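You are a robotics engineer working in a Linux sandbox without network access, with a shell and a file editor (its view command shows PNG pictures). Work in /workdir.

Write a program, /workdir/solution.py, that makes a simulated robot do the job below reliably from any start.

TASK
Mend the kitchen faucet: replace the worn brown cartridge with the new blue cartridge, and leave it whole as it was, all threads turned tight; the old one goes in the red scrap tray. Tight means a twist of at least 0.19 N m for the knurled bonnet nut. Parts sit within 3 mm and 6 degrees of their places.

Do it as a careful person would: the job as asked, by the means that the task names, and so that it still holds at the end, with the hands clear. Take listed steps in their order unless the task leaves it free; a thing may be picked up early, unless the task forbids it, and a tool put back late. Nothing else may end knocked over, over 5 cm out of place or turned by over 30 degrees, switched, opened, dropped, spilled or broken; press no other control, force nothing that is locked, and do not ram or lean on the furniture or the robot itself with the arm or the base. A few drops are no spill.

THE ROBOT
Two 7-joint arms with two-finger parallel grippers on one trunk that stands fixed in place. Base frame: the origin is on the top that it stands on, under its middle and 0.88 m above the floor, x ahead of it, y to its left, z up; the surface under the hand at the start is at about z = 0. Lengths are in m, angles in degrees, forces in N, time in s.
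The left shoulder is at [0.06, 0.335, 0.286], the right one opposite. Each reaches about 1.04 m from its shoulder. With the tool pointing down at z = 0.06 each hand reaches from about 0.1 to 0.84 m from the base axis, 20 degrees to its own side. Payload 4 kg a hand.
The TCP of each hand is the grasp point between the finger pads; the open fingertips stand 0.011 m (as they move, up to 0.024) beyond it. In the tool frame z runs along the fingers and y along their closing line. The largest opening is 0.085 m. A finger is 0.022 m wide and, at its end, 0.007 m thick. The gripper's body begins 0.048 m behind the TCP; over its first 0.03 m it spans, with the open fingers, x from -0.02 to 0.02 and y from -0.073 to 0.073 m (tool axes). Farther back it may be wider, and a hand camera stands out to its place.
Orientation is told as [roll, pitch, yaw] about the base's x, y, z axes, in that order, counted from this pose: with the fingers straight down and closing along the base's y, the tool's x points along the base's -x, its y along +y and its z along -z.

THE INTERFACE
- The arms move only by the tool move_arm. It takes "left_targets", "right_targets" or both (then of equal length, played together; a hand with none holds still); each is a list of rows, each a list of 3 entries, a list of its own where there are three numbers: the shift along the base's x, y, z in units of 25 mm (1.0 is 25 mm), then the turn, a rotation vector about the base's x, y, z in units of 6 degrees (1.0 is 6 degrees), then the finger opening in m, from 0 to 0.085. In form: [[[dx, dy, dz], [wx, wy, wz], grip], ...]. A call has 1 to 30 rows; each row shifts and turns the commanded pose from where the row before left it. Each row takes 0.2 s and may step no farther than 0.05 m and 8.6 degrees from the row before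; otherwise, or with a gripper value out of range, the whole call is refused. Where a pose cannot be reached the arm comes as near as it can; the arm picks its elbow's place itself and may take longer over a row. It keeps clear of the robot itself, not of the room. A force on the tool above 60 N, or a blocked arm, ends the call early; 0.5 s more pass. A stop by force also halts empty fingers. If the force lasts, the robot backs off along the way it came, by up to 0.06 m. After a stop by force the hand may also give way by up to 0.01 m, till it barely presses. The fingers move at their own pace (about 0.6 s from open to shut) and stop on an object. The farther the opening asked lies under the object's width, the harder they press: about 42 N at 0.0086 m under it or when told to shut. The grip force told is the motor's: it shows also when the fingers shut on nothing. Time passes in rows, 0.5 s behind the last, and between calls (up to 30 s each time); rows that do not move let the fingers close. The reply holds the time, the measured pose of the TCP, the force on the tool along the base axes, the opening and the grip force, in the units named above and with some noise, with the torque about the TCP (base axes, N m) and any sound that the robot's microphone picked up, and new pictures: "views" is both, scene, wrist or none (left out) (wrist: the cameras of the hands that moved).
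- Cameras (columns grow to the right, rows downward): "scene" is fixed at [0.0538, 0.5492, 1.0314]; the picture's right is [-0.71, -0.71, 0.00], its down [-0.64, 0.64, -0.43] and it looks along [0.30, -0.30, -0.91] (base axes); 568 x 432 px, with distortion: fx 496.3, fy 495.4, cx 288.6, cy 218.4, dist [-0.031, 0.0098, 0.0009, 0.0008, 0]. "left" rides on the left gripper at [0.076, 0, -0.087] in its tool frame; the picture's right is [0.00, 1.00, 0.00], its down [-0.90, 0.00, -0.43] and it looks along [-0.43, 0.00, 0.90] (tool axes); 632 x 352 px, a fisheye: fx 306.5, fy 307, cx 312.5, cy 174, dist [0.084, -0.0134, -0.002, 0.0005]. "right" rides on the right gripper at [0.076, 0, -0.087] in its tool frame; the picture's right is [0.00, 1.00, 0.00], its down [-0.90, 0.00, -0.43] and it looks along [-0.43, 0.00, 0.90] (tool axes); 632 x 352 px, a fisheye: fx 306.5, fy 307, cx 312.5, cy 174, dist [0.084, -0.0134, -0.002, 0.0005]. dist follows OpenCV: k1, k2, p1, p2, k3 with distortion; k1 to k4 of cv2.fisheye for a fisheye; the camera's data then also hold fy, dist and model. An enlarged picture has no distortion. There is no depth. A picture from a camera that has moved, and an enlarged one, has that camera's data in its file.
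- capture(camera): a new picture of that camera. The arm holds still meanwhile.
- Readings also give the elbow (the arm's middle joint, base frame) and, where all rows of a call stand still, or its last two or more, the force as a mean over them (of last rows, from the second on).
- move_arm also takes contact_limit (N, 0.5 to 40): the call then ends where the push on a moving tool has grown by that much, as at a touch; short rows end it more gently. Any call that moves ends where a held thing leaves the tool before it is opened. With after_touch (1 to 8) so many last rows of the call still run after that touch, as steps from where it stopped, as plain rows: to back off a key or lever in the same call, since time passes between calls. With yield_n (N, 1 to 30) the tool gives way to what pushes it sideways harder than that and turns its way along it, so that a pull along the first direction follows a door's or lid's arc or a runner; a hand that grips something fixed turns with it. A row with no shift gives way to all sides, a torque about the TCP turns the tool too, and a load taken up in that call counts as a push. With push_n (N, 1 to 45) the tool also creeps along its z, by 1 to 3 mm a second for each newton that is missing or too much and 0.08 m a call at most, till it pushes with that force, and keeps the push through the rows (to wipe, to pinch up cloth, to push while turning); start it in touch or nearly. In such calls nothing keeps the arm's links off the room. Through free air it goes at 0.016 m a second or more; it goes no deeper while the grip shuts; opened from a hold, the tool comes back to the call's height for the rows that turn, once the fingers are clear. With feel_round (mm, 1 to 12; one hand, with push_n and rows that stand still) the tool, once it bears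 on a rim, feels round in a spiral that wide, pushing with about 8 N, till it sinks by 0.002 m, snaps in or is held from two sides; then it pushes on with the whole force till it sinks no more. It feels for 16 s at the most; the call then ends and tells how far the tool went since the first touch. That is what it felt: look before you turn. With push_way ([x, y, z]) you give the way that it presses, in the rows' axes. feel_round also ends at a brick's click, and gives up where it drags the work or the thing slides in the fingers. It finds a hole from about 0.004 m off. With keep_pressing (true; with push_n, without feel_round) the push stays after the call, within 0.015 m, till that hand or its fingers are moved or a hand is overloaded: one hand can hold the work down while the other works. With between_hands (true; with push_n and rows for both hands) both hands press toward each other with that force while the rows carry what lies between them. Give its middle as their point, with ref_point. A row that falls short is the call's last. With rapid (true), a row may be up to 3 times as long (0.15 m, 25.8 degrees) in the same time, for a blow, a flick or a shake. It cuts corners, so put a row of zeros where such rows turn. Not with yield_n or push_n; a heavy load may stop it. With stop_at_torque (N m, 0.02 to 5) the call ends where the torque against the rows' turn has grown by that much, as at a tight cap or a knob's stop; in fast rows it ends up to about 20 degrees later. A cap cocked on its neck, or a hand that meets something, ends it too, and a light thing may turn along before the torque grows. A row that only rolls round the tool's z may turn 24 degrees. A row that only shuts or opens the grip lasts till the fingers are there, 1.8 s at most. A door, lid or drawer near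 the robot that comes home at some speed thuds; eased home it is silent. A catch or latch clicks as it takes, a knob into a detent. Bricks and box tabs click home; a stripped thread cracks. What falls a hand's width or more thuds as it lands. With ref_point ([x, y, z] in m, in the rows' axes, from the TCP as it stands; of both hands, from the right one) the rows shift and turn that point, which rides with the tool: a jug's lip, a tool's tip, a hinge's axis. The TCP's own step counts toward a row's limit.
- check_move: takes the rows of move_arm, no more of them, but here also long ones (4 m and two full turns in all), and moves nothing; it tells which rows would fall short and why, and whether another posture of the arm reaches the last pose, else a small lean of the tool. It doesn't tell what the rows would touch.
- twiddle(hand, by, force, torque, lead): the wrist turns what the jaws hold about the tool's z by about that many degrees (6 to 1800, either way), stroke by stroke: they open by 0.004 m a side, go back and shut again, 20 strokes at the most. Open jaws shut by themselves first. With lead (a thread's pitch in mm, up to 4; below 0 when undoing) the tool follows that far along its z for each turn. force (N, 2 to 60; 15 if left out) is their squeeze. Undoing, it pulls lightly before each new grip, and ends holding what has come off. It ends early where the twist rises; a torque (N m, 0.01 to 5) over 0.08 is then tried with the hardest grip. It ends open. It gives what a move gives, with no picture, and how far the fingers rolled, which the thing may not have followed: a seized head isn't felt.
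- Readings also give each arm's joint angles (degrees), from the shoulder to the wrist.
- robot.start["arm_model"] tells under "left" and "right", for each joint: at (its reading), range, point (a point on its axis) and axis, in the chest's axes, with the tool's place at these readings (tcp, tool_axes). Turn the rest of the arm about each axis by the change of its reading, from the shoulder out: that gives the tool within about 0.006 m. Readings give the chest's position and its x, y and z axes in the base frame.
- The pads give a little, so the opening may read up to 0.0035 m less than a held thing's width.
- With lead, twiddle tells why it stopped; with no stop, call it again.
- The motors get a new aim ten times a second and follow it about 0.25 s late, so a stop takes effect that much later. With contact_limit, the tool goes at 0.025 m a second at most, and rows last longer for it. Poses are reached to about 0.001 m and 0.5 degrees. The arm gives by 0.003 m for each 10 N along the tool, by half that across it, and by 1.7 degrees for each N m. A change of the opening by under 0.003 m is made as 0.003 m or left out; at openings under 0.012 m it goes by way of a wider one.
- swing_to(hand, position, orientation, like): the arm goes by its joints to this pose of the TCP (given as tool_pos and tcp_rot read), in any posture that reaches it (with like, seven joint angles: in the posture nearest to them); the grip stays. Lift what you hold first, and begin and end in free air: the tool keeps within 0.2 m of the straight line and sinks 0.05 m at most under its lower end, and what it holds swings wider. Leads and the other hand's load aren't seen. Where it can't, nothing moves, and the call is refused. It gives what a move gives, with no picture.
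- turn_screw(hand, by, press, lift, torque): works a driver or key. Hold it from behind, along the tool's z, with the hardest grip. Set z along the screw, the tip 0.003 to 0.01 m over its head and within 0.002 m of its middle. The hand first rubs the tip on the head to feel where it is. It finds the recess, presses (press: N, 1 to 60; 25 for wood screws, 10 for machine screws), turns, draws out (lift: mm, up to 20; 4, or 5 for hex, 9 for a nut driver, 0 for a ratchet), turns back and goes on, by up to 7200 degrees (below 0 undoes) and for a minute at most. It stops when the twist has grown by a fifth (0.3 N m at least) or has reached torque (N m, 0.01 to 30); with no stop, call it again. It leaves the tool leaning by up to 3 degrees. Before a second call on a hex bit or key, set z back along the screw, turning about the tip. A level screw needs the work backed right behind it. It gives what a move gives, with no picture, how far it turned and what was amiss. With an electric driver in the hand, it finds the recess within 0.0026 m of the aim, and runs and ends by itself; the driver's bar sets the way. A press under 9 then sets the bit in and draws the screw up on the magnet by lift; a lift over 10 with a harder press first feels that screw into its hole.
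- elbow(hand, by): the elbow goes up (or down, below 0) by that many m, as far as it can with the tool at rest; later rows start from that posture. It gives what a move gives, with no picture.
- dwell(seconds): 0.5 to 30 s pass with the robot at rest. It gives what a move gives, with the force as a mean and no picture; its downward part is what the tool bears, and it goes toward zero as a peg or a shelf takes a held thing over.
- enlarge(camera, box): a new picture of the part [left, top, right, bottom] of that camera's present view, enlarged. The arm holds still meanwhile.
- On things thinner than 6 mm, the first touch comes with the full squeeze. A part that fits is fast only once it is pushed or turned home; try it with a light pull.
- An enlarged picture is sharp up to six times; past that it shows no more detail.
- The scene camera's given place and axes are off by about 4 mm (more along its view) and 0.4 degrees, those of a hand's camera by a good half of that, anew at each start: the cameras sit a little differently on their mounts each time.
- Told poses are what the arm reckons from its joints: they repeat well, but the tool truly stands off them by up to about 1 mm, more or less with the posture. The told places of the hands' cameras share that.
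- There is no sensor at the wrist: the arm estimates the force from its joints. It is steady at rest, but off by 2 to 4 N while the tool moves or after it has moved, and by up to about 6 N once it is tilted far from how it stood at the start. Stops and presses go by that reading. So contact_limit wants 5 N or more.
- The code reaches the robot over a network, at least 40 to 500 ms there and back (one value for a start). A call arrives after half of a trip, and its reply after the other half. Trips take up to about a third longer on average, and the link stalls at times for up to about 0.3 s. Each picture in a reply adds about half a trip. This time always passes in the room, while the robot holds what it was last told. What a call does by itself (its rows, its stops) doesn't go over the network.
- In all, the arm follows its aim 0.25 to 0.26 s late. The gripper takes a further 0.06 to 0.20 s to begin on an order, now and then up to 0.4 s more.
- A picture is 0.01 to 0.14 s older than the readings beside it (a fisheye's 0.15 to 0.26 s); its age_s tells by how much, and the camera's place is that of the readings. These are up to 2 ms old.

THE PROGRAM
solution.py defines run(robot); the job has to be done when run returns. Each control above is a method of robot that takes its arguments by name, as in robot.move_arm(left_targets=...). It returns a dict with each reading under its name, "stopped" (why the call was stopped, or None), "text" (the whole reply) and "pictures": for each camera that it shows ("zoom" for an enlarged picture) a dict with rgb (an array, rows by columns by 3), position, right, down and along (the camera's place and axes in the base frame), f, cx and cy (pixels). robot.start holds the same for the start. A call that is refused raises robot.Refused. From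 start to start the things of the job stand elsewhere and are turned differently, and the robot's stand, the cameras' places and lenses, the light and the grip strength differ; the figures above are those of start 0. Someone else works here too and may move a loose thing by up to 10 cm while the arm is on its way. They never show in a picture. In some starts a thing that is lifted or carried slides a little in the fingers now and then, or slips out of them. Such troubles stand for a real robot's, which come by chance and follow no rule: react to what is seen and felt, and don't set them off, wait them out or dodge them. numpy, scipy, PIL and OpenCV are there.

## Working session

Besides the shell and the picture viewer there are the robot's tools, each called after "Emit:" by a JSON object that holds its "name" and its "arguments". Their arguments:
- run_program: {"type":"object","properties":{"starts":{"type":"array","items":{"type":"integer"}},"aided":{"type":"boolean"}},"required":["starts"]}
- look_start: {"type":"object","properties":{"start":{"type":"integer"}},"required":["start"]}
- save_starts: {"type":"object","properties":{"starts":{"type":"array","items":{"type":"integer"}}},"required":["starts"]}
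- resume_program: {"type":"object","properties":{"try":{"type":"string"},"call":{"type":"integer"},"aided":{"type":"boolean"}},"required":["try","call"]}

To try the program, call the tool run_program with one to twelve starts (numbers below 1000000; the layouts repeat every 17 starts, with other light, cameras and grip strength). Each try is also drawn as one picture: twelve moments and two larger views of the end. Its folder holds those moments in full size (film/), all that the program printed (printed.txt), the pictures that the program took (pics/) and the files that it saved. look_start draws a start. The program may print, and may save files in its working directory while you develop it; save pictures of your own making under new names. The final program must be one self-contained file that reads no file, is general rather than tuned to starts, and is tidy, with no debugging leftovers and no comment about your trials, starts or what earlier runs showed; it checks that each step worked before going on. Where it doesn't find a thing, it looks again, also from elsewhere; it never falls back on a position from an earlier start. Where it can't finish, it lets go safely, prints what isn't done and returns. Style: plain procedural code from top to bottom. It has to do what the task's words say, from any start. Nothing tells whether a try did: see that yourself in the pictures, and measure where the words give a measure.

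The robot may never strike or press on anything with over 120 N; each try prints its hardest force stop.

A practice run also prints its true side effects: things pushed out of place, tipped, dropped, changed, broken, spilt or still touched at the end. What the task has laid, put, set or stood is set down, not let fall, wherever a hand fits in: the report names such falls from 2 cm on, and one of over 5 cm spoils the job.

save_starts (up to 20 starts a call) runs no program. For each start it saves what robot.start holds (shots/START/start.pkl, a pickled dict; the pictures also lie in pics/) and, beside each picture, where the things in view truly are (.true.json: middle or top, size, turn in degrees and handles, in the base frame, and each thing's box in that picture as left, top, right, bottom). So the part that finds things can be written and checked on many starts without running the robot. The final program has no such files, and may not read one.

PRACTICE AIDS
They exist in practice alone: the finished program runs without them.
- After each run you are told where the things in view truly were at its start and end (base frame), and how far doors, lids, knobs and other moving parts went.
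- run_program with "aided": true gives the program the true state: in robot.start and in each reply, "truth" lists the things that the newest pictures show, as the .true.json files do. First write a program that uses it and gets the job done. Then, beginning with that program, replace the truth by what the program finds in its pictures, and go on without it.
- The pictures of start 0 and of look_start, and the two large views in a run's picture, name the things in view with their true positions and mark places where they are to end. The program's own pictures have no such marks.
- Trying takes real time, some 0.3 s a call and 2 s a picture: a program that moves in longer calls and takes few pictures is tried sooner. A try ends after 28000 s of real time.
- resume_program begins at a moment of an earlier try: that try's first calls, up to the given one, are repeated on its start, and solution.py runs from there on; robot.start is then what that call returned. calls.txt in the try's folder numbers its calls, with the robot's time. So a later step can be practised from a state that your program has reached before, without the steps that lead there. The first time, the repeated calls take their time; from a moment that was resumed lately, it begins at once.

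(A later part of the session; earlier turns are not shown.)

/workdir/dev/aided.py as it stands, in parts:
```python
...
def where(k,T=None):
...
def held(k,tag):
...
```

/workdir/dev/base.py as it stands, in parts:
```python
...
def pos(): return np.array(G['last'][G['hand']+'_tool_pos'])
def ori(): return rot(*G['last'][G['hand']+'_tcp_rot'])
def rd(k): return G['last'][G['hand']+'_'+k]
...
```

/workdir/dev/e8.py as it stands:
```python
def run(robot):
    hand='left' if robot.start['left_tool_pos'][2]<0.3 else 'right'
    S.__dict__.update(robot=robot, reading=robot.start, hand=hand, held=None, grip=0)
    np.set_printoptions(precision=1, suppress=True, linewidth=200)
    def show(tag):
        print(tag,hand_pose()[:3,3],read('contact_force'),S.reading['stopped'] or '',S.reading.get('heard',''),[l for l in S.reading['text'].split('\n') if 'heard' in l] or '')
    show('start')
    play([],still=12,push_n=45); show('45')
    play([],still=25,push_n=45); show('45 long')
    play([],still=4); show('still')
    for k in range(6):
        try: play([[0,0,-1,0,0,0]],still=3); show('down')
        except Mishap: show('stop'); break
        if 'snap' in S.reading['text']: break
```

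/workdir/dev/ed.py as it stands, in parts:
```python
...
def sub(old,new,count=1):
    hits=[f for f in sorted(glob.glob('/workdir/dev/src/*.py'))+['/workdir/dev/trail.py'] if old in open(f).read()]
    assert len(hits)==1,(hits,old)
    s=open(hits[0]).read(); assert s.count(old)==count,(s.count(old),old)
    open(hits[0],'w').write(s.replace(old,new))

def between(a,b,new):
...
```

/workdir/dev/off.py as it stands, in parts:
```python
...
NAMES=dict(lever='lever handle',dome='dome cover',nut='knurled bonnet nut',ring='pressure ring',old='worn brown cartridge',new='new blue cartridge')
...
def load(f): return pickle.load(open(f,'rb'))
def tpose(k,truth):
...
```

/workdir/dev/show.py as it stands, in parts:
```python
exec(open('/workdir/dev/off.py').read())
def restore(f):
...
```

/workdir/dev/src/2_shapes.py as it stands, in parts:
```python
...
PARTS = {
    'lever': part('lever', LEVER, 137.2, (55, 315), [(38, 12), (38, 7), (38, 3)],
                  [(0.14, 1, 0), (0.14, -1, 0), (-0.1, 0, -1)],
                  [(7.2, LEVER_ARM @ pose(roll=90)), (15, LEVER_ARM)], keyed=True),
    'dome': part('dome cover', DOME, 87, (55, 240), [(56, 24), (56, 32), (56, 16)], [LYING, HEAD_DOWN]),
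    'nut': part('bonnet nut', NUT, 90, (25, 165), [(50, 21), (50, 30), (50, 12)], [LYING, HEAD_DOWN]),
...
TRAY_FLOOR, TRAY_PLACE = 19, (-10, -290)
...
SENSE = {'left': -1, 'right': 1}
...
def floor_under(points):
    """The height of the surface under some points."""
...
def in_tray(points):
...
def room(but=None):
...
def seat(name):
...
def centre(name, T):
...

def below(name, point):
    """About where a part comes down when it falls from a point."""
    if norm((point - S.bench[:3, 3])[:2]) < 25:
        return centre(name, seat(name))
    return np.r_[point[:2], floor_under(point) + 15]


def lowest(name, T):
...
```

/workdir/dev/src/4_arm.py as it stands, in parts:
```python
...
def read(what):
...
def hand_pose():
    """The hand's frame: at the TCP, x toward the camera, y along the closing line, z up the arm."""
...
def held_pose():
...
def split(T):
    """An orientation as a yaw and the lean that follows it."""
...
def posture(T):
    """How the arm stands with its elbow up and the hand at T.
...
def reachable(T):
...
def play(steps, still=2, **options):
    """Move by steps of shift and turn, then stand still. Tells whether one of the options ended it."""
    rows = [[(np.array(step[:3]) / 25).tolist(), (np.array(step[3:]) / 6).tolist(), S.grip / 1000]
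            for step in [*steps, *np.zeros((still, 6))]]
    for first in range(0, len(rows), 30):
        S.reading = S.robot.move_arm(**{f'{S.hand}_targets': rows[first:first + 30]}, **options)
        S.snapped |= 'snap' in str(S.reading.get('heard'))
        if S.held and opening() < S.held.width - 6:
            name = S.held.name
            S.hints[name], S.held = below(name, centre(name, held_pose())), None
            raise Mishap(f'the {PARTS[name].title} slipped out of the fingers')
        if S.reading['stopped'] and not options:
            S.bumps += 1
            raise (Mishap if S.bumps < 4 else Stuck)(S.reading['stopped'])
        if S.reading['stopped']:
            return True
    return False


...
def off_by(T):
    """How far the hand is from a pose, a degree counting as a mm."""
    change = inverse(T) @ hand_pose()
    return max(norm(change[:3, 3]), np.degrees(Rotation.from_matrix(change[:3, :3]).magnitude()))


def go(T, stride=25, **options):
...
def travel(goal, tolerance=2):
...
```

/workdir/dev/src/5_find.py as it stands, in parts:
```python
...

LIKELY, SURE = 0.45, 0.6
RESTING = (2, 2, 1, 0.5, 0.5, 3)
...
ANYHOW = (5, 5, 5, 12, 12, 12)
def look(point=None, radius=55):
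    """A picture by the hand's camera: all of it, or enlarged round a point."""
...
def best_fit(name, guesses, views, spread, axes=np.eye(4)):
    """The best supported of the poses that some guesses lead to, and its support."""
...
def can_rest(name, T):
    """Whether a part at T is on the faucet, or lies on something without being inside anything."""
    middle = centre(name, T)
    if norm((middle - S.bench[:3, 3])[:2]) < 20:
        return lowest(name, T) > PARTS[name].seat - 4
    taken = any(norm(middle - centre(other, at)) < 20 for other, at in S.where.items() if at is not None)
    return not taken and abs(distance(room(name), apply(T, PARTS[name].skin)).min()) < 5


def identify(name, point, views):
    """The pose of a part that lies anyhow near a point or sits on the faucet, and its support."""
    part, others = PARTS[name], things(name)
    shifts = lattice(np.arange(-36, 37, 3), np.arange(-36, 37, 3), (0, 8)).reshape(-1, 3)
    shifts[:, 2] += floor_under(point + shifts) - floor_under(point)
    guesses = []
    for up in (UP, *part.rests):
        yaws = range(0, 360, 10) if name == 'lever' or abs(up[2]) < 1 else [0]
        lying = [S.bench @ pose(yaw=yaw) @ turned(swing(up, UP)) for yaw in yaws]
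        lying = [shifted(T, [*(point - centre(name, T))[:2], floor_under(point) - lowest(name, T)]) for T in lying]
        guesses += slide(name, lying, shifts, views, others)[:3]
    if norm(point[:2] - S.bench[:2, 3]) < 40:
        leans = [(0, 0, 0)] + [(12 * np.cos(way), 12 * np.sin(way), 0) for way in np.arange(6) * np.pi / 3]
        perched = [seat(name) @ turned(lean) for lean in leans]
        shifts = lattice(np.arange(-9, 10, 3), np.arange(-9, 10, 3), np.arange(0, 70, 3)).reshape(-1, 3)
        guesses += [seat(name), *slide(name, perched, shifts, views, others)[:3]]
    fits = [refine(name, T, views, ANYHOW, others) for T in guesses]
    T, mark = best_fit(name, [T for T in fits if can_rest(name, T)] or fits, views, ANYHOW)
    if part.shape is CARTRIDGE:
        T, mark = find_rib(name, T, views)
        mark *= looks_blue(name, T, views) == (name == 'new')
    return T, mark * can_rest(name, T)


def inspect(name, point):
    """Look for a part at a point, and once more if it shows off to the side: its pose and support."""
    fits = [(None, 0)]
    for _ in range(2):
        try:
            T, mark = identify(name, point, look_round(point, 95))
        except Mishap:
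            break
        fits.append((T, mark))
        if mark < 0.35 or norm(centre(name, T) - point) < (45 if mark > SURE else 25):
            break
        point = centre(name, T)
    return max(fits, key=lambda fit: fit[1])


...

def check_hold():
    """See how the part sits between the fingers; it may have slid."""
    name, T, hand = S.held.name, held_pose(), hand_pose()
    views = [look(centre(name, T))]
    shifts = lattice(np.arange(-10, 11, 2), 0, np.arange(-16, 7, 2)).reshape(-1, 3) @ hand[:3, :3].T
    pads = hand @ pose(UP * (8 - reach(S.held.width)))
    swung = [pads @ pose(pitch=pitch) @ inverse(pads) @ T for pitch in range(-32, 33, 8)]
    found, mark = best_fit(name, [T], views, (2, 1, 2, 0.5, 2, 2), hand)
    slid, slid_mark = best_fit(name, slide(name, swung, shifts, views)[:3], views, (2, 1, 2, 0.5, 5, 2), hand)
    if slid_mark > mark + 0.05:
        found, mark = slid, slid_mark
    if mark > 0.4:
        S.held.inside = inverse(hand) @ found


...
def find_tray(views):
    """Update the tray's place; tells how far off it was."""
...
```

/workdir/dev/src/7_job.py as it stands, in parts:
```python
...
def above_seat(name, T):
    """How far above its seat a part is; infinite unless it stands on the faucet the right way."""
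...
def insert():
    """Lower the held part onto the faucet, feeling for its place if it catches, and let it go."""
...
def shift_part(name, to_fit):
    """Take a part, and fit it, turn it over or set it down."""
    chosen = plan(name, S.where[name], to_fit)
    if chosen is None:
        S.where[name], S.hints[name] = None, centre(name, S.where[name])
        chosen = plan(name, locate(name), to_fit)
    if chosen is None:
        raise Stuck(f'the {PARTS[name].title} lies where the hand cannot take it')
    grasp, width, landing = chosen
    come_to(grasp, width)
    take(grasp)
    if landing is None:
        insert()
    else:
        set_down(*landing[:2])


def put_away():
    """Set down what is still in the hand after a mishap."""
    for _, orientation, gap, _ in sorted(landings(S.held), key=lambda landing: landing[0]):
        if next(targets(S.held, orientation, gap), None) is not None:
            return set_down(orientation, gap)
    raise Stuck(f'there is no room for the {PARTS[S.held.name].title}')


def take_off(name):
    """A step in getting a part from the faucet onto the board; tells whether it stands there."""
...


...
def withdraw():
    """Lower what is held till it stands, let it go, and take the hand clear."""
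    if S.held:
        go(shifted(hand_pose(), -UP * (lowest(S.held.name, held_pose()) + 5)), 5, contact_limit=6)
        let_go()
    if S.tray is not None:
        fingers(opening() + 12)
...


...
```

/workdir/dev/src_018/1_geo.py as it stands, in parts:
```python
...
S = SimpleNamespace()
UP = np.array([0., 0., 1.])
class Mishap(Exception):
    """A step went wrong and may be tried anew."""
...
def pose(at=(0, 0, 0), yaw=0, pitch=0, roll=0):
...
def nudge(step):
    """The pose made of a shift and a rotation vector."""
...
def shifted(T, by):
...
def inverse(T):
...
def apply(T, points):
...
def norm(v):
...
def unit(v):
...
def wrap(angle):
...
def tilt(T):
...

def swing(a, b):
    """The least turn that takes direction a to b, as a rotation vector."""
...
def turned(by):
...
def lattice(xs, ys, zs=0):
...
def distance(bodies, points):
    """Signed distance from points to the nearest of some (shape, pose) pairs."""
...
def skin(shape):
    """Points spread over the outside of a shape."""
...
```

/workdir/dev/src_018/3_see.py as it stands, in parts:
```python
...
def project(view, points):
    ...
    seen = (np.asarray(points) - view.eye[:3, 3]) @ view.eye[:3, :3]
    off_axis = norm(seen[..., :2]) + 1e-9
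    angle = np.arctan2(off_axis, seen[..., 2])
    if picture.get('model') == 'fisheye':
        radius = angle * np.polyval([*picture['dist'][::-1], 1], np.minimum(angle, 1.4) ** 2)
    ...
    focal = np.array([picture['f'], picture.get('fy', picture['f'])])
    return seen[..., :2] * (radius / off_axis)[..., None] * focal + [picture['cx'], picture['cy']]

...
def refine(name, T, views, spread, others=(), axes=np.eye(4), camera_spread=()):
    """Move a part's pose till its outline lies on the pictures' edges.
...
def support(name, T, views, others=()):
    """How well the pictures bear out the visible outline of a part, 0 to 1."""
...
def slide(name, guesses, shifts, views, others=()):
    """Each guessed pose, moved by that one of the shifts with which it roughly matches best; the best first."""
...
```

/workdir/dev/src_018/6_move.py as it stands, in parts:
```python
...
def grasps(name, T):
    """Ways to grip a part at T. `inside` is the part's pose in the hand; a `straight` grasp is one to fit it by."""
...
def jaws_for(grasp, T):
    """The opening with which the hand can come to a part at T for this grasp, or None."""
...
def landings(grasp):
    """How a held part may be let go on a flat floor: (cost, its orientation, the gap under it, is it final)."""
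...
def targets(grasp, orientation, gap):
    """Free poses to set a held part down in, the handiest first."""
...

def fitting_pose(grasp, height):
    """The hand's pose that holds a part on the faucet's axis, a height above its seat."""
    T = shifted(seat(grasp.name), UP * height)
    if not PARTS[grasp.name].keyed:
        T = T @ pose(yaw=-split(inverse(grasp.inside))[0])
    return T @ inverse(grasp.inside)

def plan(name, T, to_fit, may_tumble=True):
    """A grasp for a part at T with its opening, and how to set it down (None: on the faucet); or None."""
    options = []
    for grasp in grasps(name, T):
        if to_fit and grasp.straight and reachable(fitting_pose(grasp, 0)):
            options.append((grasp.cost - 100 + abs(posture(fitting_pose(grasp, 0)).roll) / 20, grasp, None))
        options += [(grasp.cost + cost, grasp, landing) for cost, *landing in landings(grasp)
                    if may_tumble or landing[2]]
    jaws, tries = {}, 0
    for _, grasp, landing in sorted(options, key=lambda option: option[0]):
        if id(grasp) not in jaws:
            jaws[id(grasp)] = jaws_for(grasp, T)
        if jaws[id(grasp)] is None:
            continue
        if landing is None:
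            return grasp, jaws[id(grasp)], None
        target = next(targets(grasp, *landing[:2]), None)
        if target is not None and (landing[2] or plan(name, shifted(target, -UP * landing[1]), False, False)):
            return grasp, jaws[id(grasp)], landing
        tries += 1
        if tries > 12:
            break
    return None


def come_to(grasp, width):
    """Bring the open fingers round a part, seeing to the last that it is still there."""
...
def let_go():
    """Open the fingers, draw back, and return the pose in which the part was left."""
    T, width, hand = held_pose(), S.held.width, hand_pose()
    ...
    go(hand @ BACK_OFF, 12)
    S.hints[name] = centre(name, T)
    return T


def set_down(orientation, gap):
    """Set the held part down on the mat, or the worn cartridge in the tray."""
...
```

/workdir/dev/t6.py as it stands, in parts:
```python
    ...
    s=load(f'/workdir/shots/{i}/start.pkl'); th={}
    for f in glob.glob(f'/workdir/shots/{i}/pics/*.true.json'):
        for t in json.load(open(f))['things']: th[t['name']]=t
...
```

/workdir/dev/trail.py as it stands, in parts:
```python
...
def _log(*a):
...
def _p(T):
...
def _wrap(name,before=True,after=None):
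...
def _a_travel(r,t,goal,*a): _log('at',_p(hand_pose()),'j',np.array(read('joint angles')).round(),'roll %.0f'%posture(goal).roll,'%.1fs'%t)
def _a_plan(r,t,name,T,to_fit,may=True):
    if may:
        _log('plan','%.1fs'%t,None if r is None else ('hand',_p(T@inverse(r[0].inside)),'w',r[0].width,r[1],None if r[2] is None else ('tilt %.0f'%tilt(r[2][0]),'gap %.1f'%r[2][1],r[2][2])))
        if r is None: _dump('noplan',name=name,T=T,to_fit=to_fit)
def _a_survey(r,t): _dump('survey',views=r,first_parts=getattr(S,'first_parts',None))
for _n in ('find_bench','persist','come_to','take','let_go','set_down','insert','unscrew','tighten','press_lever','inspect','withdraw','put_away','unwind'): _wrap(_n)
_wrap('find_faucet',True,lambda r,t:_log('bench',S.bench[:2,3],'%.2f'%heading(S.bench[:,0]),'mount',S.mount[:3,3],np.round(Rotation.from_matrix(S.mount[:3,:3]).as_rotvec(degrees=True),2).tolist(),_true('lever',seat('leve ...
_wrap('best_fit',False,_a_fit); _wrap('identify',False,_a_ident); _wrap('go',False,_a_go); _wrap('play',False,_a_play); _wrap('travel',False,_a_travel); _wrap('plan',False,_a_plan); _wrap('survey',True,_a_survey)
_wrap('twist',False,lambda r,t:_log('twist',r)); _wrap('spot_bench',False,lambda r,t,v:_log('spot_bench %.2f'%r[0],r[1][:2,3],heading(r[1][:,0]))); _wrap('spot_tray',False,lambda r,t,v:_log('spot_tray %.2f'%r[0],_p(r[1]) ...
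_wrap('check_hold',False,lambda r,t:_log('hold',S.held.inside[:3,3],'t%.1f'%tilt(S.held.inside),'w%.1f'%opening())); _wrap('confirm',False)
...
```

View /workdir/pics/show.png

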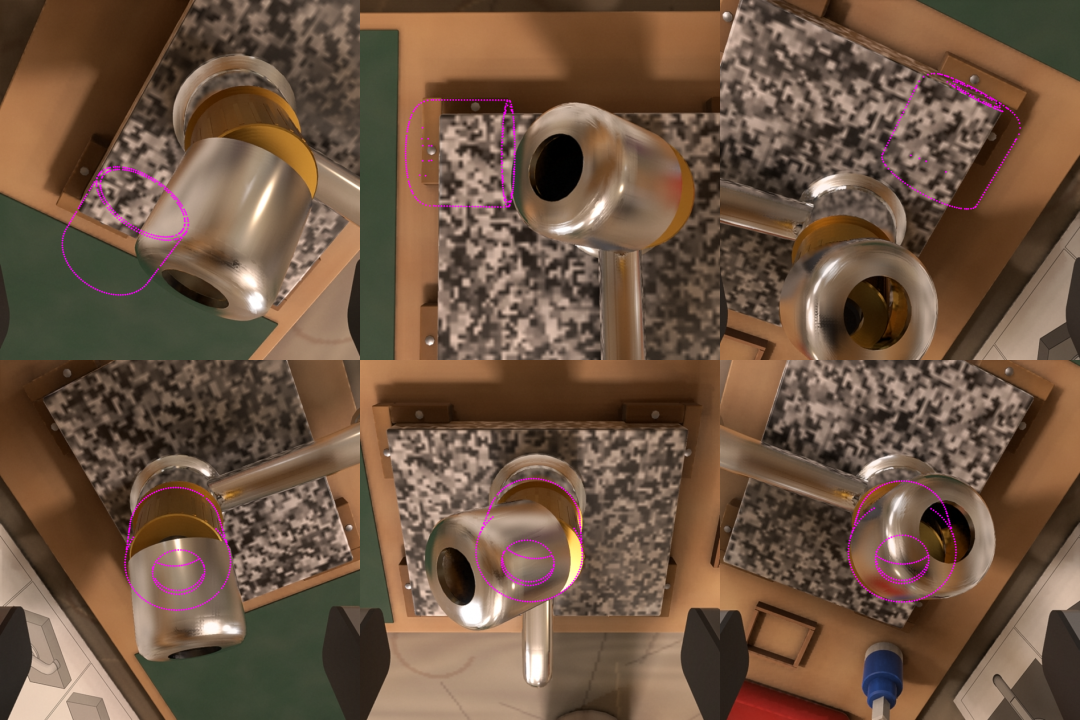

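```bash
cd /workdir && cat > /tmp/e2.py <<'EOF'
import sys; sys.path.insert(0,'/workdir/dev')
from ed import *
sub("""    if norm((middle - S.bench[:3, 3])[:2]) < 20:
        return lowest(name, T) > PARTS[name].seat - 4
""","""    if min(off_axis(middle), off_axis(T[:3, 3])) < 20:
        return lowest(name, T) > PARTS[name].seat - 4
""")
sub("""def below(name, point):
    \"\"\"About where a part comes down when it falls from a point.\"\"\"
    if norm((point - S.bench[:3, 3])[:2]) < 25:
""","""def off_axis(point):
    return norm(point[:2] - S.bench[:2, 3])


def below(name, point):
    \"\"\"About where a part comes down when it falls from a point.\"\"\"
    if off_axis(point) < 25:
""")
sub("""    off_axis = norm(seen[..., :2]) + 1e-9
    angle = np.arctan2(off_axis, seen[..., 2])
""","""    aside = norm(seen[..., :2]) + 1e-9
    angle = np.arctan2(aside, seen[..., 2])
""")
sub("(radius / off_axis)","(radius / aside)")
between("    if norm(point[:2] - S.bench[:2, 3]) < 40:","    fits = [refine(name, T, views, ANYHOW",'''    if off_axis(point) < 65:
        leans = [np.eye(4)] + [pose(yaw=way, pitch=lean) @ pose(yaw=-way)
                               for lean in (12, 26, 40) for way in range(0, 360, 60 if lean < 20 else 30)]
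        yaws = (0, -20, 20) if name == 'lever' else [0]
        perched = [seat(name) @ lean @ pose(UP * 25, yaw) for lean in leans for yaw in yaws]
        shifts = lattice(np.arange(-9, 10, 3), np.arange(-9, 10, 3), np.arange(-24, 45, 3)).reshape(-1, 3)
        guesses += [seat(name), *slide(name, perched, shifts, views, others)[:4]]
''')
EOF
python3 /tmp/e2.py; cat > dev/t13.py <<'EOF'
__name__='x'; exec(open('/workdir/dev/show.py').read())
for f in sys.argv[1:]:
    try: d,vs=restore(f)
    except Exception as e: continue
    t=time.time(); n=d['name']; T,m=identify(n,d['point'],vs); tr=d['truth'].get(NAMES[n]); e='--'
    if tr:
        P=apply(T,PARTS[n].skin); c=apply(T,(PARTS[n].skin.max(0)+PARTS[n].skin.min(0))/2); C=np.array(tr['centre'])*1000
        e='%s d%.0f t%.0f/%.0f off%.0f'%('OK ' if norm(c-C)<5 and abs(tilt(T)-tr.get('tilt',0))<8 else 'bad',norm(c-C),tilt(T),tr.get('tilt',0),norm((C-d['point'])[:2]))
    print(f.split('/')[-2][:3]+f.split('/')[-2][9:],f.split('/')[-1][1:4],n,'%.2f>%.2f'%(d['mark'],m),e,'%.0fs'%(time.time()-t),flush=True)
EOF
ls runs/01[678]*/*ident*.pkl | grep -v d002_ident_new > /tmp/l.txt; split -n l/2 /tmp/l.txt /tmp/l_; (OMP_NUM_THREADS=1 python3 dev/t13.py $(cat /tmp/l_aa) > /tmp/o1 &  OMP_NUM_THREADS=1 python3 dev/t13.py $(cat /tmp/l_ab) > /tmp/o2; wait); cat /tmp/o1 /tmp/o2 | awk '{split($4,a,">"); if (a[2]>0.33 || ($8 ~ /^off[0-9]{1,2}$/ && substr($8,4)+0<70)) print}'
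```

```text
0165 008 nut 0.75>0.76 OK  d1 t0/0 off0 4s
0165 010 new 0.79>0.79 OK  d1 t0/0 off5 8s
0165 012 dome 0.46>0.46 bad d5 t178/0 off51 2s
0165 014 dome 0.62>0.62 OK  d0 t0/0 off15 2s
0169 004 lever 0.70>0.70 OK  d1 t0/0 off36 8s
0169 008 nut 0.80>0.80 OK  d1 t0/0 off3 2s
018100 005 dome 0.00>0.00 bad d13 t82/89 off16 2s
018100 006 dome 0.67>0.67 OK  d1 t89/89 off37 2s
018100 010 dome 0.00>0.00 bad d13 t81/89 off16 2s
018100 014 dome 0.00>0.00 bad d13 t82/89 off16 3s
018100 015 dome 0.70>0.70 OK  d1 t89/89 off37 2s
018101 003 ring 0.77>0.77 OK  d2 t3/0 off0 3s
018102 006 old 0.58>0.58 OK  d1 t91/90 off20 7s
018102 010 old 0.58>0.58 OK  d1 t91/90 off8 7s
018102 012 old 0.44>0.44 bad d37 t90/90 off9 6s
018102 015 old 0.27>0.27 bad d22 t102/90 off44 8s
018102 018 new 0.00>0.00 bad d78 t80/0 off64 7s
018102 020 new 0.70>0.70 OK  d1 t0/0 off3 8s
018104 003 dome 0.26>0.73 OK  d1 t41/41 off25 4s
018104 007 dome 0.25>0.78 OK  d1 t41/41 off32 4s
018104 009 dome 0.00>0.68 OK  d1 t42/41 off38 3s
018104 010 dome 0.25>0.71 OK  d2 t41/41 off21 3s
018104 015 dome 0.26>0.76 OK  d1 t41/41 off36 4s
018104 016 dome 0.00>0.61 OK  d2 t39/41 off34 4s
018104 017 dome 0.32>0.72 OK  d1 t41/41 off21 4s
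018104 022 dome 0.26>0.78 OK  d1 t41/41 off32 4s
018104 023 dome 0.33>0.72 OK  d1 t41/41 off21 3s
018106 003 lever 0.69>0.69 OK  d1 t0/0 off37 8s
018106 004 lever 0.63>0.63 OK  d1 t88/90 off16 8s
018106 005 lever 0.34>0.34 bad d146 t89/176 off99 8s
018106 007 lever 0.78>0.78 OK  d1 t176/176 off24 8s
018108 003 lever 0.71>0.71 OK  d1 t0/0 off42 8s
018108 004 dome 0.76>0.76 OK  d2 t180/180 off50 3s
018108 005 dome 0.72>0.72 OK  d2 t180/180 off0 3s
018108 006 dome 0.63>0.63 OK  d1 t90/90 off3 3s
018108 007 dome 0.64>0.64 OK  d1 t0/0 off15 2s
018108 008 ring 0.58>0.58 OK  d1 t1/0 off19 2s
018108 011 ring 0.24>0.24 bad d44 t92/0 off25 1s
018108 012 ring 0.36>0.36 bad d444 t90/0 off456 2s
018108 014 ring 0.37>0.37 bad d136 t94/0 off137 1s
018108 019 lever 0.67>0.67 OK  d1 t0/0 off31 7s
018112 003 lever 0.71>0.71 OK  d1 t0/0 off36 6s
018112 006 lever 0.73>0.73 OK  d2 t30/28 off57 7s
018112 007 lever 0.72>0.72 OK  d1 t30/28 off31 8s
018112 010 lever 0.71>0.71 OK  d1 t22/22 off57 8s
018112 011 lever 0.69>0.69 OK  d1 t23/22 off31 8s
018114 003 ring 0.76>0.76 OK  d0 t0/0 off9 1s
018114 004 ring 0.76>0.76 OK  d1 t0/0 off20 2s
```

```bash
cd /workdir && python3 dev/show.py runs/018_start102/d012*.pkl runs/018_start108/d011*.pkl runs/018_start100/d005*.pkl
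```

```text
(no output)
```

View /workdir/pics/show.png

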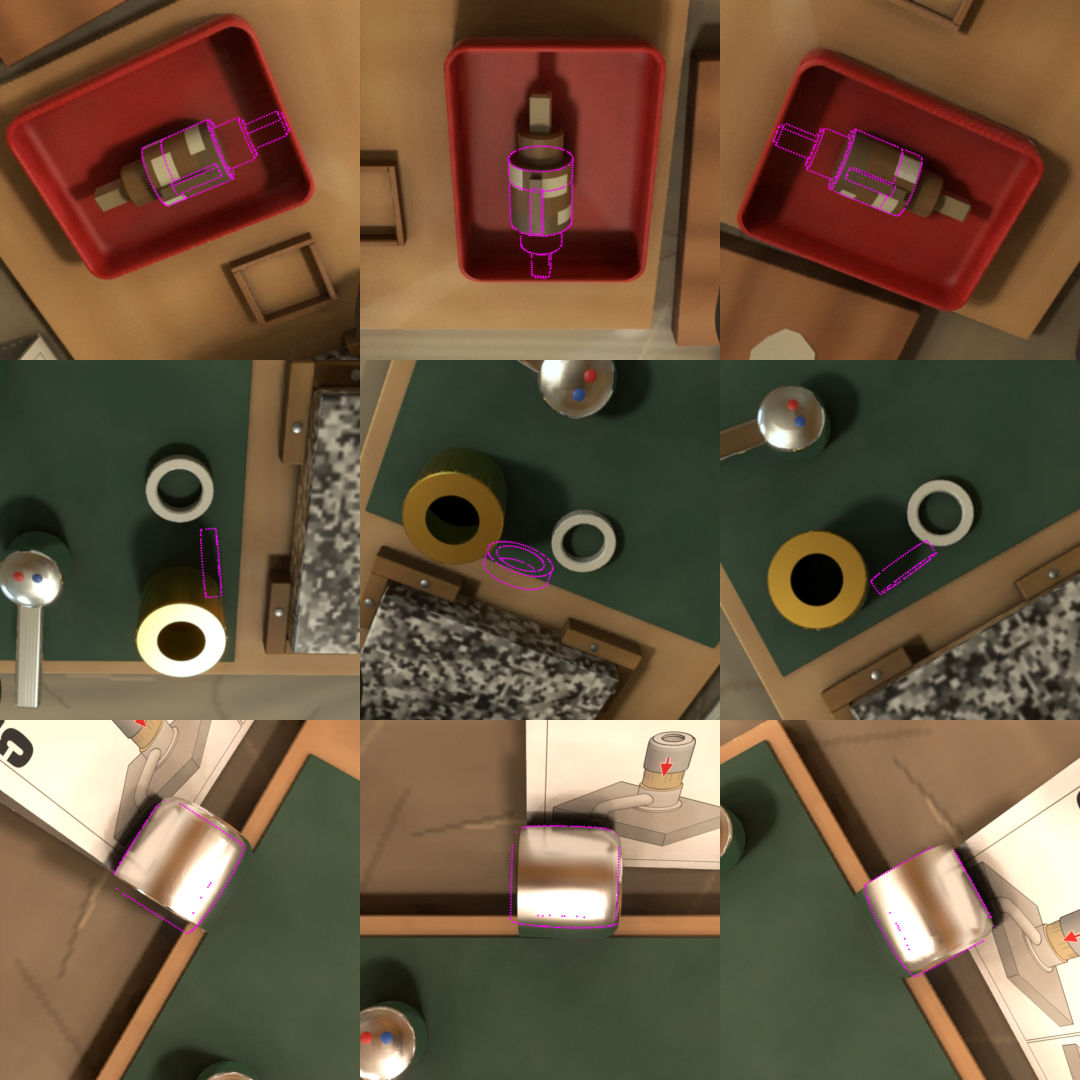

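```bash
cd /workdir && grep -n -B22 "dump 11 " runs/018_start108/log.txt | sed 's/  */ /g' | cut -c1-170; cat > /tmp/t.py <<'EOF'
__name__='x'; exec(open('/workdir/dev/show.py').read())
d,vs=restore(glob.glob('runs/018_start108/d011*')[0]); B=inverse(S.bench)
print({k:(None if v is None else (B@v)[:3,3]) for k,v in S.where.items()}, apply(B,np.array(d['truth']['pressure ring']['centre'])*1000), apply(B,d['point']))
_r=refine
def refine(n,T,*a,**k):
    U=_r(n,T,*a,**k); print((B@T)[:3,3],(B@U)[:3,3],'%.0f %.2f'%(tilt(U),support(n,U,vs)),can_rest(n,U)); return U
identify('ring',d['point'],vs)
EOF
python3 /tmp/t.py
```

```text
248- 281 673.4 identified ring 0.58 [ -4.9 167. 16.9] y-0.1 t1.3 2s
249- 281 673.4 dump 8 ident_ring
250- 281 673.4 survey
251- 285 685.8 at [ -30.1 -249.8 309.9] y-0.1 t10.1 j [-10. -5. -50. 110. 3. 66. -46.] roll 55 0.2s
252- 287 690.6 at [-30.2 -0.1 310.1] y0.1 t10.0 j [-17. -18. 1. 121. -2. 67. 13.] roll -12 0.1s
253- 291 698.2 at [-30.4 250.3 310.1] y0.1 t10.0 j [-29. 4. 39. 103. -12. 69. 67.] roll -62 0.1s
254- 295 706.2 at [-30.1 149.5 310.1] y-89.7 t9.9 j [-27. 4. 28. 104. -8. 81. 141.] roll -138 0.1s
255- 299 716.4 at [ -29.7 -120.8 309.8] y90.2 t10.0 j [ -30. -7. -48. 111. 4. 78. -115.] roll 124 0.2s
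256- 300 716.4 dump 9 survey
257- 300 716.4 inspect ring [-54. 252. 32.]
258- 301 722.7 at [ 0.2 252.4 219.5] y-0.2 t0.2 j [-54. 16. 1. 105. -0. 59. 50.] roll -48 0.2s
259- 303 727.2 at [-80.4 205.8 299.4] y59.9 t29.7 j [-57. -20. -1. 131. 7. 40. -14.] roll 18 0.1s
260- 305 731.4 at [-76.9 301.9 220.3] y115.1 t0.3 j [-64. 15. 5. 106. -1. 59. -51.] roll 53 0.1s
261- 306 731.4 fit ring 0.33 [-94. 261.7 31.5] y82.6 t85.2 err [-88.6 95.3 14.5] y0.0 n2 v3
262- 306 731.4 identified ring 0.33 [-94. 261.7 31.5] y82.6 t85.2 1s
263- 306 731.4 dump 10 ident_ring
264- 306 731.4 inspect ring [-30. 164. 32.]
265- 307 738.5 at [ 24.2 163.2 220.8] y0.3 t0.4 j [-60. 12. -22. 111. 6. 58. 30.] roll -35 0.2s
266- 309 744.2 at [-52.6 213. 219. ] y114.5 t0.3 j [-56. 8. 1. 116. -0. 56. -62.] roll 64 0.2s
267- 311 748.4 at [-56.3 118.1 299.8] y60.4 t30.2 j [-47. -26. -16. 133. 13. 48. -42.] roll 65 0.1s
268- 312 748.4 fit ring 0.24 [-37.6 145.5 45.2] y96.2 t92.0 err [-32.2 -20.9 28.2] y0.0 n3 v3
269- 312 748.4 identified ring 0.24 [-37.6 145.5 45.2] y96.2 t92.0 1s
270: 312 748.4 dump 11 ident_ring
{'lever': array([ 36.68, 211.24,  16.95]), 'dome': array([ 62.23, 282.9 ,  16.46]), 'nut': array([-79.84, 165.39,  16.76]), 'ring': array([ -4.88, 167.  ,  16.89]), 'old': array([  -6.91, -289.05,   19.02]), 'new': array([ 0.39,  0.4 , 78.06])} [ -5.42 166.39  21.  ] [-30. 164.  32.]
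[ -5.53 167.63  17.  ] [ -5.04 166.84  16.62] 3 0.58 False
[-36.74 145.72  43.3 ] [-37.79 145.71  46.64] 90 0.20 True
[-38.8  153.42  43.3 ] [-39.49 154.47  48.11] 91 0.24 True
[-35.15 153.3   43.3 ] [-35.72 153.54  43.62] 88 0.22 True
[-37.79 145.71  46.64] [-37.62 145.48  45.18] 92 0.23 True
[-39.49 154.47  48.11] [-39.8 154.5  48.3] 91 0.23 True
[-35.72 153.54  43.62] [-36.29 153.43  43.93] 88 0.22 True
```

```bash
cd /workdir && cat > /tmp/e3.py <<'EOF'
import sys; sys.path.insert(0,'/workdir/dev')
from ed import *
sub("""    taken = any(norm(middle - centre(other, at)) < 20 for other, at in S.where.items() if at is not None)
""","""    taken = any(norm(middle - centre(other, at)) < 20 for other, at in S.where.items()
                if other != name and at is not None)
""")
sub("np.arange(-36, 37, 3), (0, 8)).reshape(-1, 3)","np.arange(-36, 37, 3), (0, 8, 16)).reshape(-1, 3)")
sub("""        guesses += slide(name, lying, shifts, views, others)[:3]
""","""        guesses += unlike(slide(name, lying, shifts, views, others), 45)[:4]
""")
sub("*slide(name, perched, shifts, views, others)[:4]]","*unlike(slide(name, perched, shifts, views, others), 10)[:4]]")
sub("""def identify(name, point, views):""",'''def unlike(poses, angle):
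    """Those of some poses that are turned by more than an angle from all that come before them."""
    kept = []
    for T in poses:
        if all(turn_between(T, other) > angle for other in kept):
            kept.append(T)
    return kept


def identify(name, point, views):''')
sub('''def swing(a, b):''','''def turn_between(A, B):
    return np.degrees(Rotation.from_matrix(A[:3, :3].T @ B[:3, :3]).magnitude())


def swing(a, b):''')
sub("""    change = inverse(T) @ hand_pose()
    return max(norm(change[:3, 3]), np.degrees(Rotation.from_matrix(change[:3, :3]).magnitude()))
""","""    return max(norm(T[:3, 3] - hand_pose()[:3, 3]), turn_between(T, hand_pose()))
""")
sub("LIKELY, SURE = 0.45, 0.6","LIKELY, SURE = 0.45, 0.55")
EOF
python3 /tmp/e3.py; (OMP_NUM_THREADS=1 python3 dev/t13.py $(cat /tmp/l_aa) > /tmp/o1 &  OMP_NUM_THREADS=1 python3 dev/t13.py $(cat /tmp/l_ab) > /tmp/o2; wait); cat /tmp/o1 /tmp/o2 | awk '{split($4,a,">"); if (($5!="OK" && (a[2]>0.36 || ($8 ~ /^off[0-9]{1,2}$/ && substr($8,4)+0<70))) || ($5=="OK" && (a[2]<0.62 || a[1]<0.5))) print}'
```

```text
0165 012 dome 0.46>0.46 bad d5 t178/0 off51 3s
018100 005 dome 0.00>0.00 bad d13 t82/89 off16 3s
018100 010 dome 0.00>0.50 bad d7 t93/89 off16 2s
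018100 014 dome 0.00>0.00 bad d14 t82/89 off16 3s
018102 006 old 0.58>0.58 OK  d1 t91/90 off20 8s
018102 010 old 0.58>0.58 OK  d1 t91/90 off8 10s
018102 012 old 0.44>0.63 OK  d1 t91/90 off9 9s
018102 015 old 0.27>0.25 bad d23 t92/90 off44 9s
018102 018 new 0.00>0.00 bad d102 t107/0 off64 9s
018104 003 dome 0.26>0.73 OK  d1 t41/41 off25 5s
018104 007 dome 0.25>0.78 OK  d1 t41/41 off32 5s
018104 009 dome 0.00>0.68 OK  d1 t42/41 off38 4s
018104 010 dome 0.25>0.71 OK  d2 t41/41 off21 4s
018104 015 dome 0.26>0.76 OK  d1 t41/41 off36 5s
018104 016 dome 0.00>0.61 OK  d2 t39/41 off34 4s
018104 017 dome 0.32>0.72 OK  d1 t41/41 off21 4s
018104 022 dome 0.26>0.78 OK  d1 t41/41 off32 5s
018104 023 dome 0.33>0.72 OK  d1 t41/41 off21 4s
018108 008 ring 0.58>0.58 OK  d1 t1/0 off19 2s
018108 011 ring 0.24>0.58 OK  d1 t3/0 off25 2s
018108 014 ring 0.37>0.37 bad d136 t94/0 off137 2s
```

```bash
cd /workdir && cat > /tmp/e4.py <<'EOF'
import sys; sys.path.insert(0,'/workdir/dev')
from ed import *
sub("""    T, mark = best_fit(name, [T for T in fits if can_rest(name, T)] or fits, views, ANYHOW)
""","""    T, _ = best_fit(name, [T for T in fits if can_rest(name, T)] or fits, views, ANYHOW)
    T, mark = best_fit(name, [T] + [shifted(T, by * axis) for axis in np.eye(3) for by in (7, -7)], views, ANYHOW)
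""")
sub("    return T, mark * can_rest(name, T)","    return T, mark if can_rest(name, T) else 0.7 * mark")
EOF
python3 /tmp/e4.py; (OMP_NUM_THREADS=1 python3 dev/t13.py $(cat /tmp/l_aa) > /tmp/o1 &  OMP_NUM_THREADS=1 python3 dev/t13.py $(cat /tmp/l_ab) > /tmp/o2; wait); cat /tmp/o1 /tmp/o2 | awk '{split($4,a,">"); if (($5!="OK" && (a[2]>0.36 || ($8 ~ /^off[0-9]{1,2}$/ && substr($8,4)+0<70))) || ($5=="OK" && (a[2]<0.62 || $1=="018100"))) print}'
```

```text
0165 007 nut 0.54>0.38 bad d258 t1/0 off288 4s
0165 012 dome 0.46>0.33 bad d6 t179/0 off51 4s
018100 005 dome 0.00>0.39 bad d15 t81/89 off16 4s
018100 006 dome 0.67>0.67 OK  d1 t89/89 off37 4s
018100 010 dome 0.00>0.67 OK  d1 t88/89 off16 3s
018100 014 dome 0.00>0.39 bad d15 t81/89 off16 4s
018100 015 dome 0.70>0.71 OK  d1 t89/89 off37 4s
018102 006 old 0.58>0.57 OK  d1 t91/90 off20 11s
018102 010 old 0.58>0.58 OK  d1 t91/90 off8 11s
018102 015 old 0.27>0.20 bad d24 t97/90 off44 11s
018102 018 new 0.00>0.00 bad d103 t107/0 off64 11s
018108 008 ring 0.58>0.58 OK  d1 t1/0 off19 3s
018108 011 ring 0.24>0.58 OK  d1 t3/0 off25 3s
018108 012 ring 0.36>0.37 bad d444 t90/0 off456 3s
018108 014 ring 0.37>0.38 bad d136 t94/0 off137 3s
```

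```bash
cd /workdir && cat > /tmp/e5.py <<'EOF'
import sys; sys.path.insert(0,'/workdir/dev')
from ed import *
sub('''    """Look for a part at a point, and once more if it shows off to the side: its pose and support."""
''','''    """Look for a part at a point, and once more if it shows dimly or off to the side: its pose and support."""
''')
sub("""        if mark < 0.35 or norm(centre(name, T) - point) < (45 if mark > SURE else 25):
""","""        if mark < 0.38 or mark > SURE and norm(centre(name, T) - point) < 45:
""")
sub("""                yield T
                break


def fitting_pose""",'''                yield T


def good_target(grasp, orientation, gap, final):
    """A pose to set a held part down in, from which it can be stood upright unless it is final; or None."""
    for T in islice(targets(grasp, orientation, gap), 0, 25, 5):
        if final or plan(grasp.name, shifted(T, -UP * gap), False, may_tumble=False):
            return T
    return None


def fitting_pose''')
between("def plan(name","def come_to",'''def plan(name, T, to_fit, may_tumble=True):
    """A grasp for a part at T, its opening, and whether it serves to fit the part or to set it down; or None."""
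    options = []
    for grasp in grasps(name, T):
        if to_fit and grasp.straight and reachable(fitting_pose(grasp, 0)):
            options.append((grasp.cost - 100 + abs(posture(fitting_pose(grasp, 0)).roll) / 20, grasp, None))
        options += [(grasp.cost + cost, grasp, landing) for cost, *landing in landings(grasp)
                    if may_tumble or landing[2]]
    jaws, failures = {}, {True: 0, False: 0}
    for _, grasp, landing in sorted(options, key=lambda option: option[0]):
        if landing and failures[landing[2]] > 12:
            continue
        if id(grasp) not in jaws:
            jaws[id(grasp)] = jaws_for(grasp, T)
        if jaws[id(grasp)] is None:
            continue
        if landing is None or good_target(grasp, *landing) is not None:
            return grasp, jaws[id(grasp)], landing is None
        failures[landing[2]] += 1
    return None


''')
between("def set_down(","    check_hold()\n    hand = target",'''def resting_place():
    """The best pose to let the held part go in, and the gap under it."""
    for _, orientation, gap, final in sorted(landings(S.held), key=lambda landing: landing[0]):
        target = good_target(S.held, orientation, gap, final)
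        if target is not None:
            return target, gap
    release()
    raise Mishap('there is no better place for the part')


def set_down():
    """Set the held part down on the mat, or the worn cartridge in the tray."""
    name = S.held.name
    for _ in range(3):
        target, gap = resting_place()
        travel(shifted(target, UP * 25) @ inverse(S.held.inside))
        if name != 'old' or find_tray([look()]) < 25:
            break
''')
sub("""def resting_place():""",'''def release():
    """Lower the held part where it is till it stands, and let it go."""
    go(shifted(hand_pose(), -UP * (lowest(S.held.name, held_pose()) + 5)), 5, contact_limit=6)
    let_go()


def resting_place():''')
sub("""        go(shifted(hand_pose(), -UP * (lowest(S.held.name, held_pose()) + 5)), 5, contact_limit=6)
        let_go()
    if S.tray""","""        release()
    if S.tray""")
sub('''    """Lower what is held till it stands, let it go, and take the hand clear."""''','''    """Let go of what is held, and take the hand clear."""''')
sub('''    """Open the fingers, draw back, and return the pose in which the part was left."""''','''    """Open the fingers and draw back."""''')
sub("""    S.hints[name] = centre(name, T)
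    return T
""","""    S.hints[name] = centre(name, T)
""")
between("    grasp, width, landing = chosen","def take_off",'''    grasp, width, fits = chosen
    come_to(grasp, width)
    take(grasp)
    if fits:
        insert()
    else:
        set_down()


''')
sub("                put_away()","                set_down()")
sub("'withdraw','put_away','unwind')","'withdraw','release','unwind')")
sub("def _a_plan(r,t,name,T,to_fit,may=True):\n    if may:","def _a_plan(r,t,name,T,to_fit,may_tumble=True):\n    if may_tumble:")
sub("None if r[2] is None else ('tilt %.0f'%tilt(r[2][0]),'gap %.1f'%r[2][1],r[2][2])))","r[2]))")
sub("_wrap('twist',False,","_wrap('resting_place',False,lambda r,t:_log('rest',_p(r[0]),'gap %.1f'%r[1],'%.0fs'%t)); _wrap('twist',False,")
EOF
python3 /tmp/e5.py; cat > dev/mc.py <<'EOF'
exec(open('/workdir/dev/off.py').read())
import json
rng=np.random.default_rng(int(sys.argv[1])); N=int(sys.argv[2]); V=len(sys.argv)>3
K=SimpleNamespace(T=None,roll=0,stats=None)
def put(T):
    K.roll+=wrap(posture(T).roll-K.roll); K.T=T
    r=Rotation.from_matrix((T@pose(yaw=180))[:3,:3]).as_euler('xyz',degrees=True)
    w=max(S.grip,K.w or 0)
    S.reading={S.hand+'_tool_pos':T[:3,3]/1000,S.hand+'_tcp_rot':r,S.hand+'_width':w/1000,S.hand+'_joint angles':[0]*6+[K.roll*SENSE[S.hand]],S.hand+'_elbow':[0,0,9],'stopped':None}
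class R:
    def move_arm(s,**k):
        for sh,tu,g in k[S.hand+'_targets']:
            T=turned(np.array(tu)*6)@K.T; T[:3,3]=K.T[:3,3]+np.array(sh)*25; put(T); a=posture(T)
            K.stats.append((abs(K.roll),a.span,a.bend,-a.droop,T[2,3]))
        return S.reading
def confirm(name,T,*a): S.where[name]=T; return T
_take=take
def take(g): K.w=g.width; K.first=True; _take(g)
def check_hold():
    if K.first: S.held.inside=nudge(rng.normal(size=6)*(1.2,0,1.2,.3,1.5,.5))@S.held.inside
    K.first=False
_let=let_go
def let_go():
    n=S.held.name; T=held_pose(); K.w=None; _let()
    ups=[UP]+([unit(r) for r in PARTS[n].rests] if n=='lever' else [unit(T[2,:3]*[1,1,0]),-UP])
    up=max(ups,key=lambda u:u@T[2,:3]); U=turned(swing(T[:3,:3]@up,UP))@T; U[:3,3]=T[:3,3]
    S.where[n]=shifted(U,UP*(floor_under(centre(n,U))-lowest(n,U))); K.out.append('>t%.0f(h%.0f)'%(tilt(U),tilt(hand_pose())))
def insert():
    n=S.held.name; travel(fitting_pose(S.held,80)); S.held=None; K.w=None; S.where[n]=seat(n); K.out.append('fit')
order=['lever','dome','nut','ring','old']
for it in range(N):
    i=rng.integers(17); th={}
    for f in glob.glob(f'/workdir/shots/{i}/pics/*.true.json'):
        for t in json.load(open(f))['things']: th[t['name']]=t
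    B=tpose('dome',th.values()); B[2,3]=0; K.w=None; K.stats=[(0,0,0,0,0)]; K.out=[]
    S.__dict__.update(robot=R(),bench=B,tray=B@pose((*TRAY_PLACE,0)),hand='left' if B[1,3]>0 else 'right',held=None,grip=85,bumps=0,hints={},laid=set(),snapped=False)
    name=rng.choice(list(PARTS)); k=order.index(name) if name!='new' else 5
    S.where={n:(B@pose((*(TRAY_PLACE if n=='old' else PARTS[n].aside),17)) if j<k else seat(n)) for j,n in enumerate(order)}; S.where['new']=tpose('new',th.values()); S.where[name]=None
    while 1:
        end=np.array(TRAY_PLACE if name=='old' else PARTS[name].aside); p=apply(B,np.r_[end*rng.random()+rng.normal(size=2)*45,0])
        ups=[UP,*PARTS[name].rests] if name!='ring' else [UP]; up=ups[rng.integers(len(ups))]
        T=pose(yaw=rng.uniform(0,360))@turned(swing(up,UP))
        if name!='lever': T=T@pose(yaw=rng.uniform(0,360))
        T=shifted(T,[*(p-centre(name,T))[:2],floor_under(p)-lowest(name,T)])
        if distance(room(name),apply(T,PARTS[name].skin)).min()>-0.5: break
    S.where[name]=T; K.roll=0; put(B@pose((0,0,250))); t0=time.time(); res='LOOP'; fit=name!='old' and rng.random()<0.5 or name=='new'
    for step in range(6):
        U=S.where[name]
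        if (in_tray(centre(name,U)) and name in S.laid) if name=='old' else above_seat(name,U)<1 if fit else tilt(U)<5 and name in S.laid: res='ok'; break
        try:
            if S.held: set_down(); continue
            c=plan(name,U,fit)
            if c is None: res='NOPLAN'; break
            come_to(*c[:2]); K.out.append('(h%.0f)'%tilt(hand_pose())); take(c[0]); insert() if c[2] else set_down()
        except Mishap as e: K.out.append('!'+str(e)[:22])
    if res!='ok': pickle.dump(dict(state={k:v for k,v in S.__dict__.items() if k!='robot'},name=name,T=U,to_fit=fit),open('/tmp/mc_%s_%d.pkl'%(sys.argv[1],it),'wb'))
    print(it,res,'L%d'%i,name,apply(inverse(B),centre(name,T)).round(),'t%.0f'%tilt(T),''.join(K.out),np.max(K.stats,0).round().astype(int),'%.0fs'%(time.time()-t0),flush=True)
EOF
(OMP_NUM_THREADS=1 timeout 560 python3 dev/mc.py 1 100 > /tmp/o1 2>&1 &  OMP_NUM_THREADS=1 timeout 560 python3 dev/mc.py 2 100 > /tmp/o2 2>&1; wait); wc -l /tmp/o1 /tmp/o2; head -14 /tmp/o1; cat /tmp/o1 /tmp/o2 | grep -vE "^[0-9]+ ok [^!]*$"
```

```text
  12 /tmp/o1
  18 /tmp/o2
  30 total
0 ok L8 ring [-33.  98.  49.] t0 (h0)>t0(h1) [ 38 460  64   0 250] 0s
Traceback (most recent call last):
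  File "/workdir/dev/mc.py", line 54, in <module>
    come_to(*c[:2]); K.out.append('(h%.0f)'%tilt(hand_pose())); take(c[0]); insert() if c[2] else set_down()
                                                                                                  ~~~~~~~~^^
  File "/workdir/dev/src/6_move.py", line 185, in set_down
    if name != 'old' or find_tray([look()]) < 25:
                                   ~~~~^^
  File "/workdir/dev/src/5_find.py", line 12, in look
    picture = S.robot.capture(camera=S.hand)['pictures'][S.hand]
              ^^^^^^^^^^^^^^^
AttributeError: 'R' object has no attribute 'capture'
Traceback (most recent call last):
  File "/workdir/dev/mc.py", line 54, in <module>
    come_to(*c[:2]); K.out.append('(h%.0f)'%tilt(hand_pose())); take(c[0]); insert() if c[2] else set_down()
                                                                                                  ~~~~~~~~^^
  File "/workdir/dev/src/6_move.py", line 185, in set_down
    if name != 'old' or find_tray([look()]) < 25:
                                   ~~~~^^
  File "/workdir/dev/src/5_find.py", line 12, in look
    picture = S.robot.capture(camera=S.hand)['pictures'][S.hand]
              ^^^^^^^^^^^^^^^
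AttributeError: 'R' object has no attribute 'capture'
Traceback (most recent call last):
  File "/workdir/dev/mc.py", line 54, in <module>
    come_to(*c[:2]); K.out.append('(h%.0f)'%tilt(hand_pose())); take(c[0]); insert() if c[2] else set_down()
                                                                                                  ~~~~~~~~^^
  File "/workdir/dev/src/6_move.py", line 185, in set_down
    if name != 'old' or find_tray([look()]) < 25:
                                   ~~~~^^
  File "/workdir/dev/src/5_find.py", line 12, in look
    picture = S.robot.capture(camera=S.hand)['pictures'][S.hand]
              ^^^^^^^^^^^^^^^
AttributeError: 'R' object has no attribute 'capture'
```

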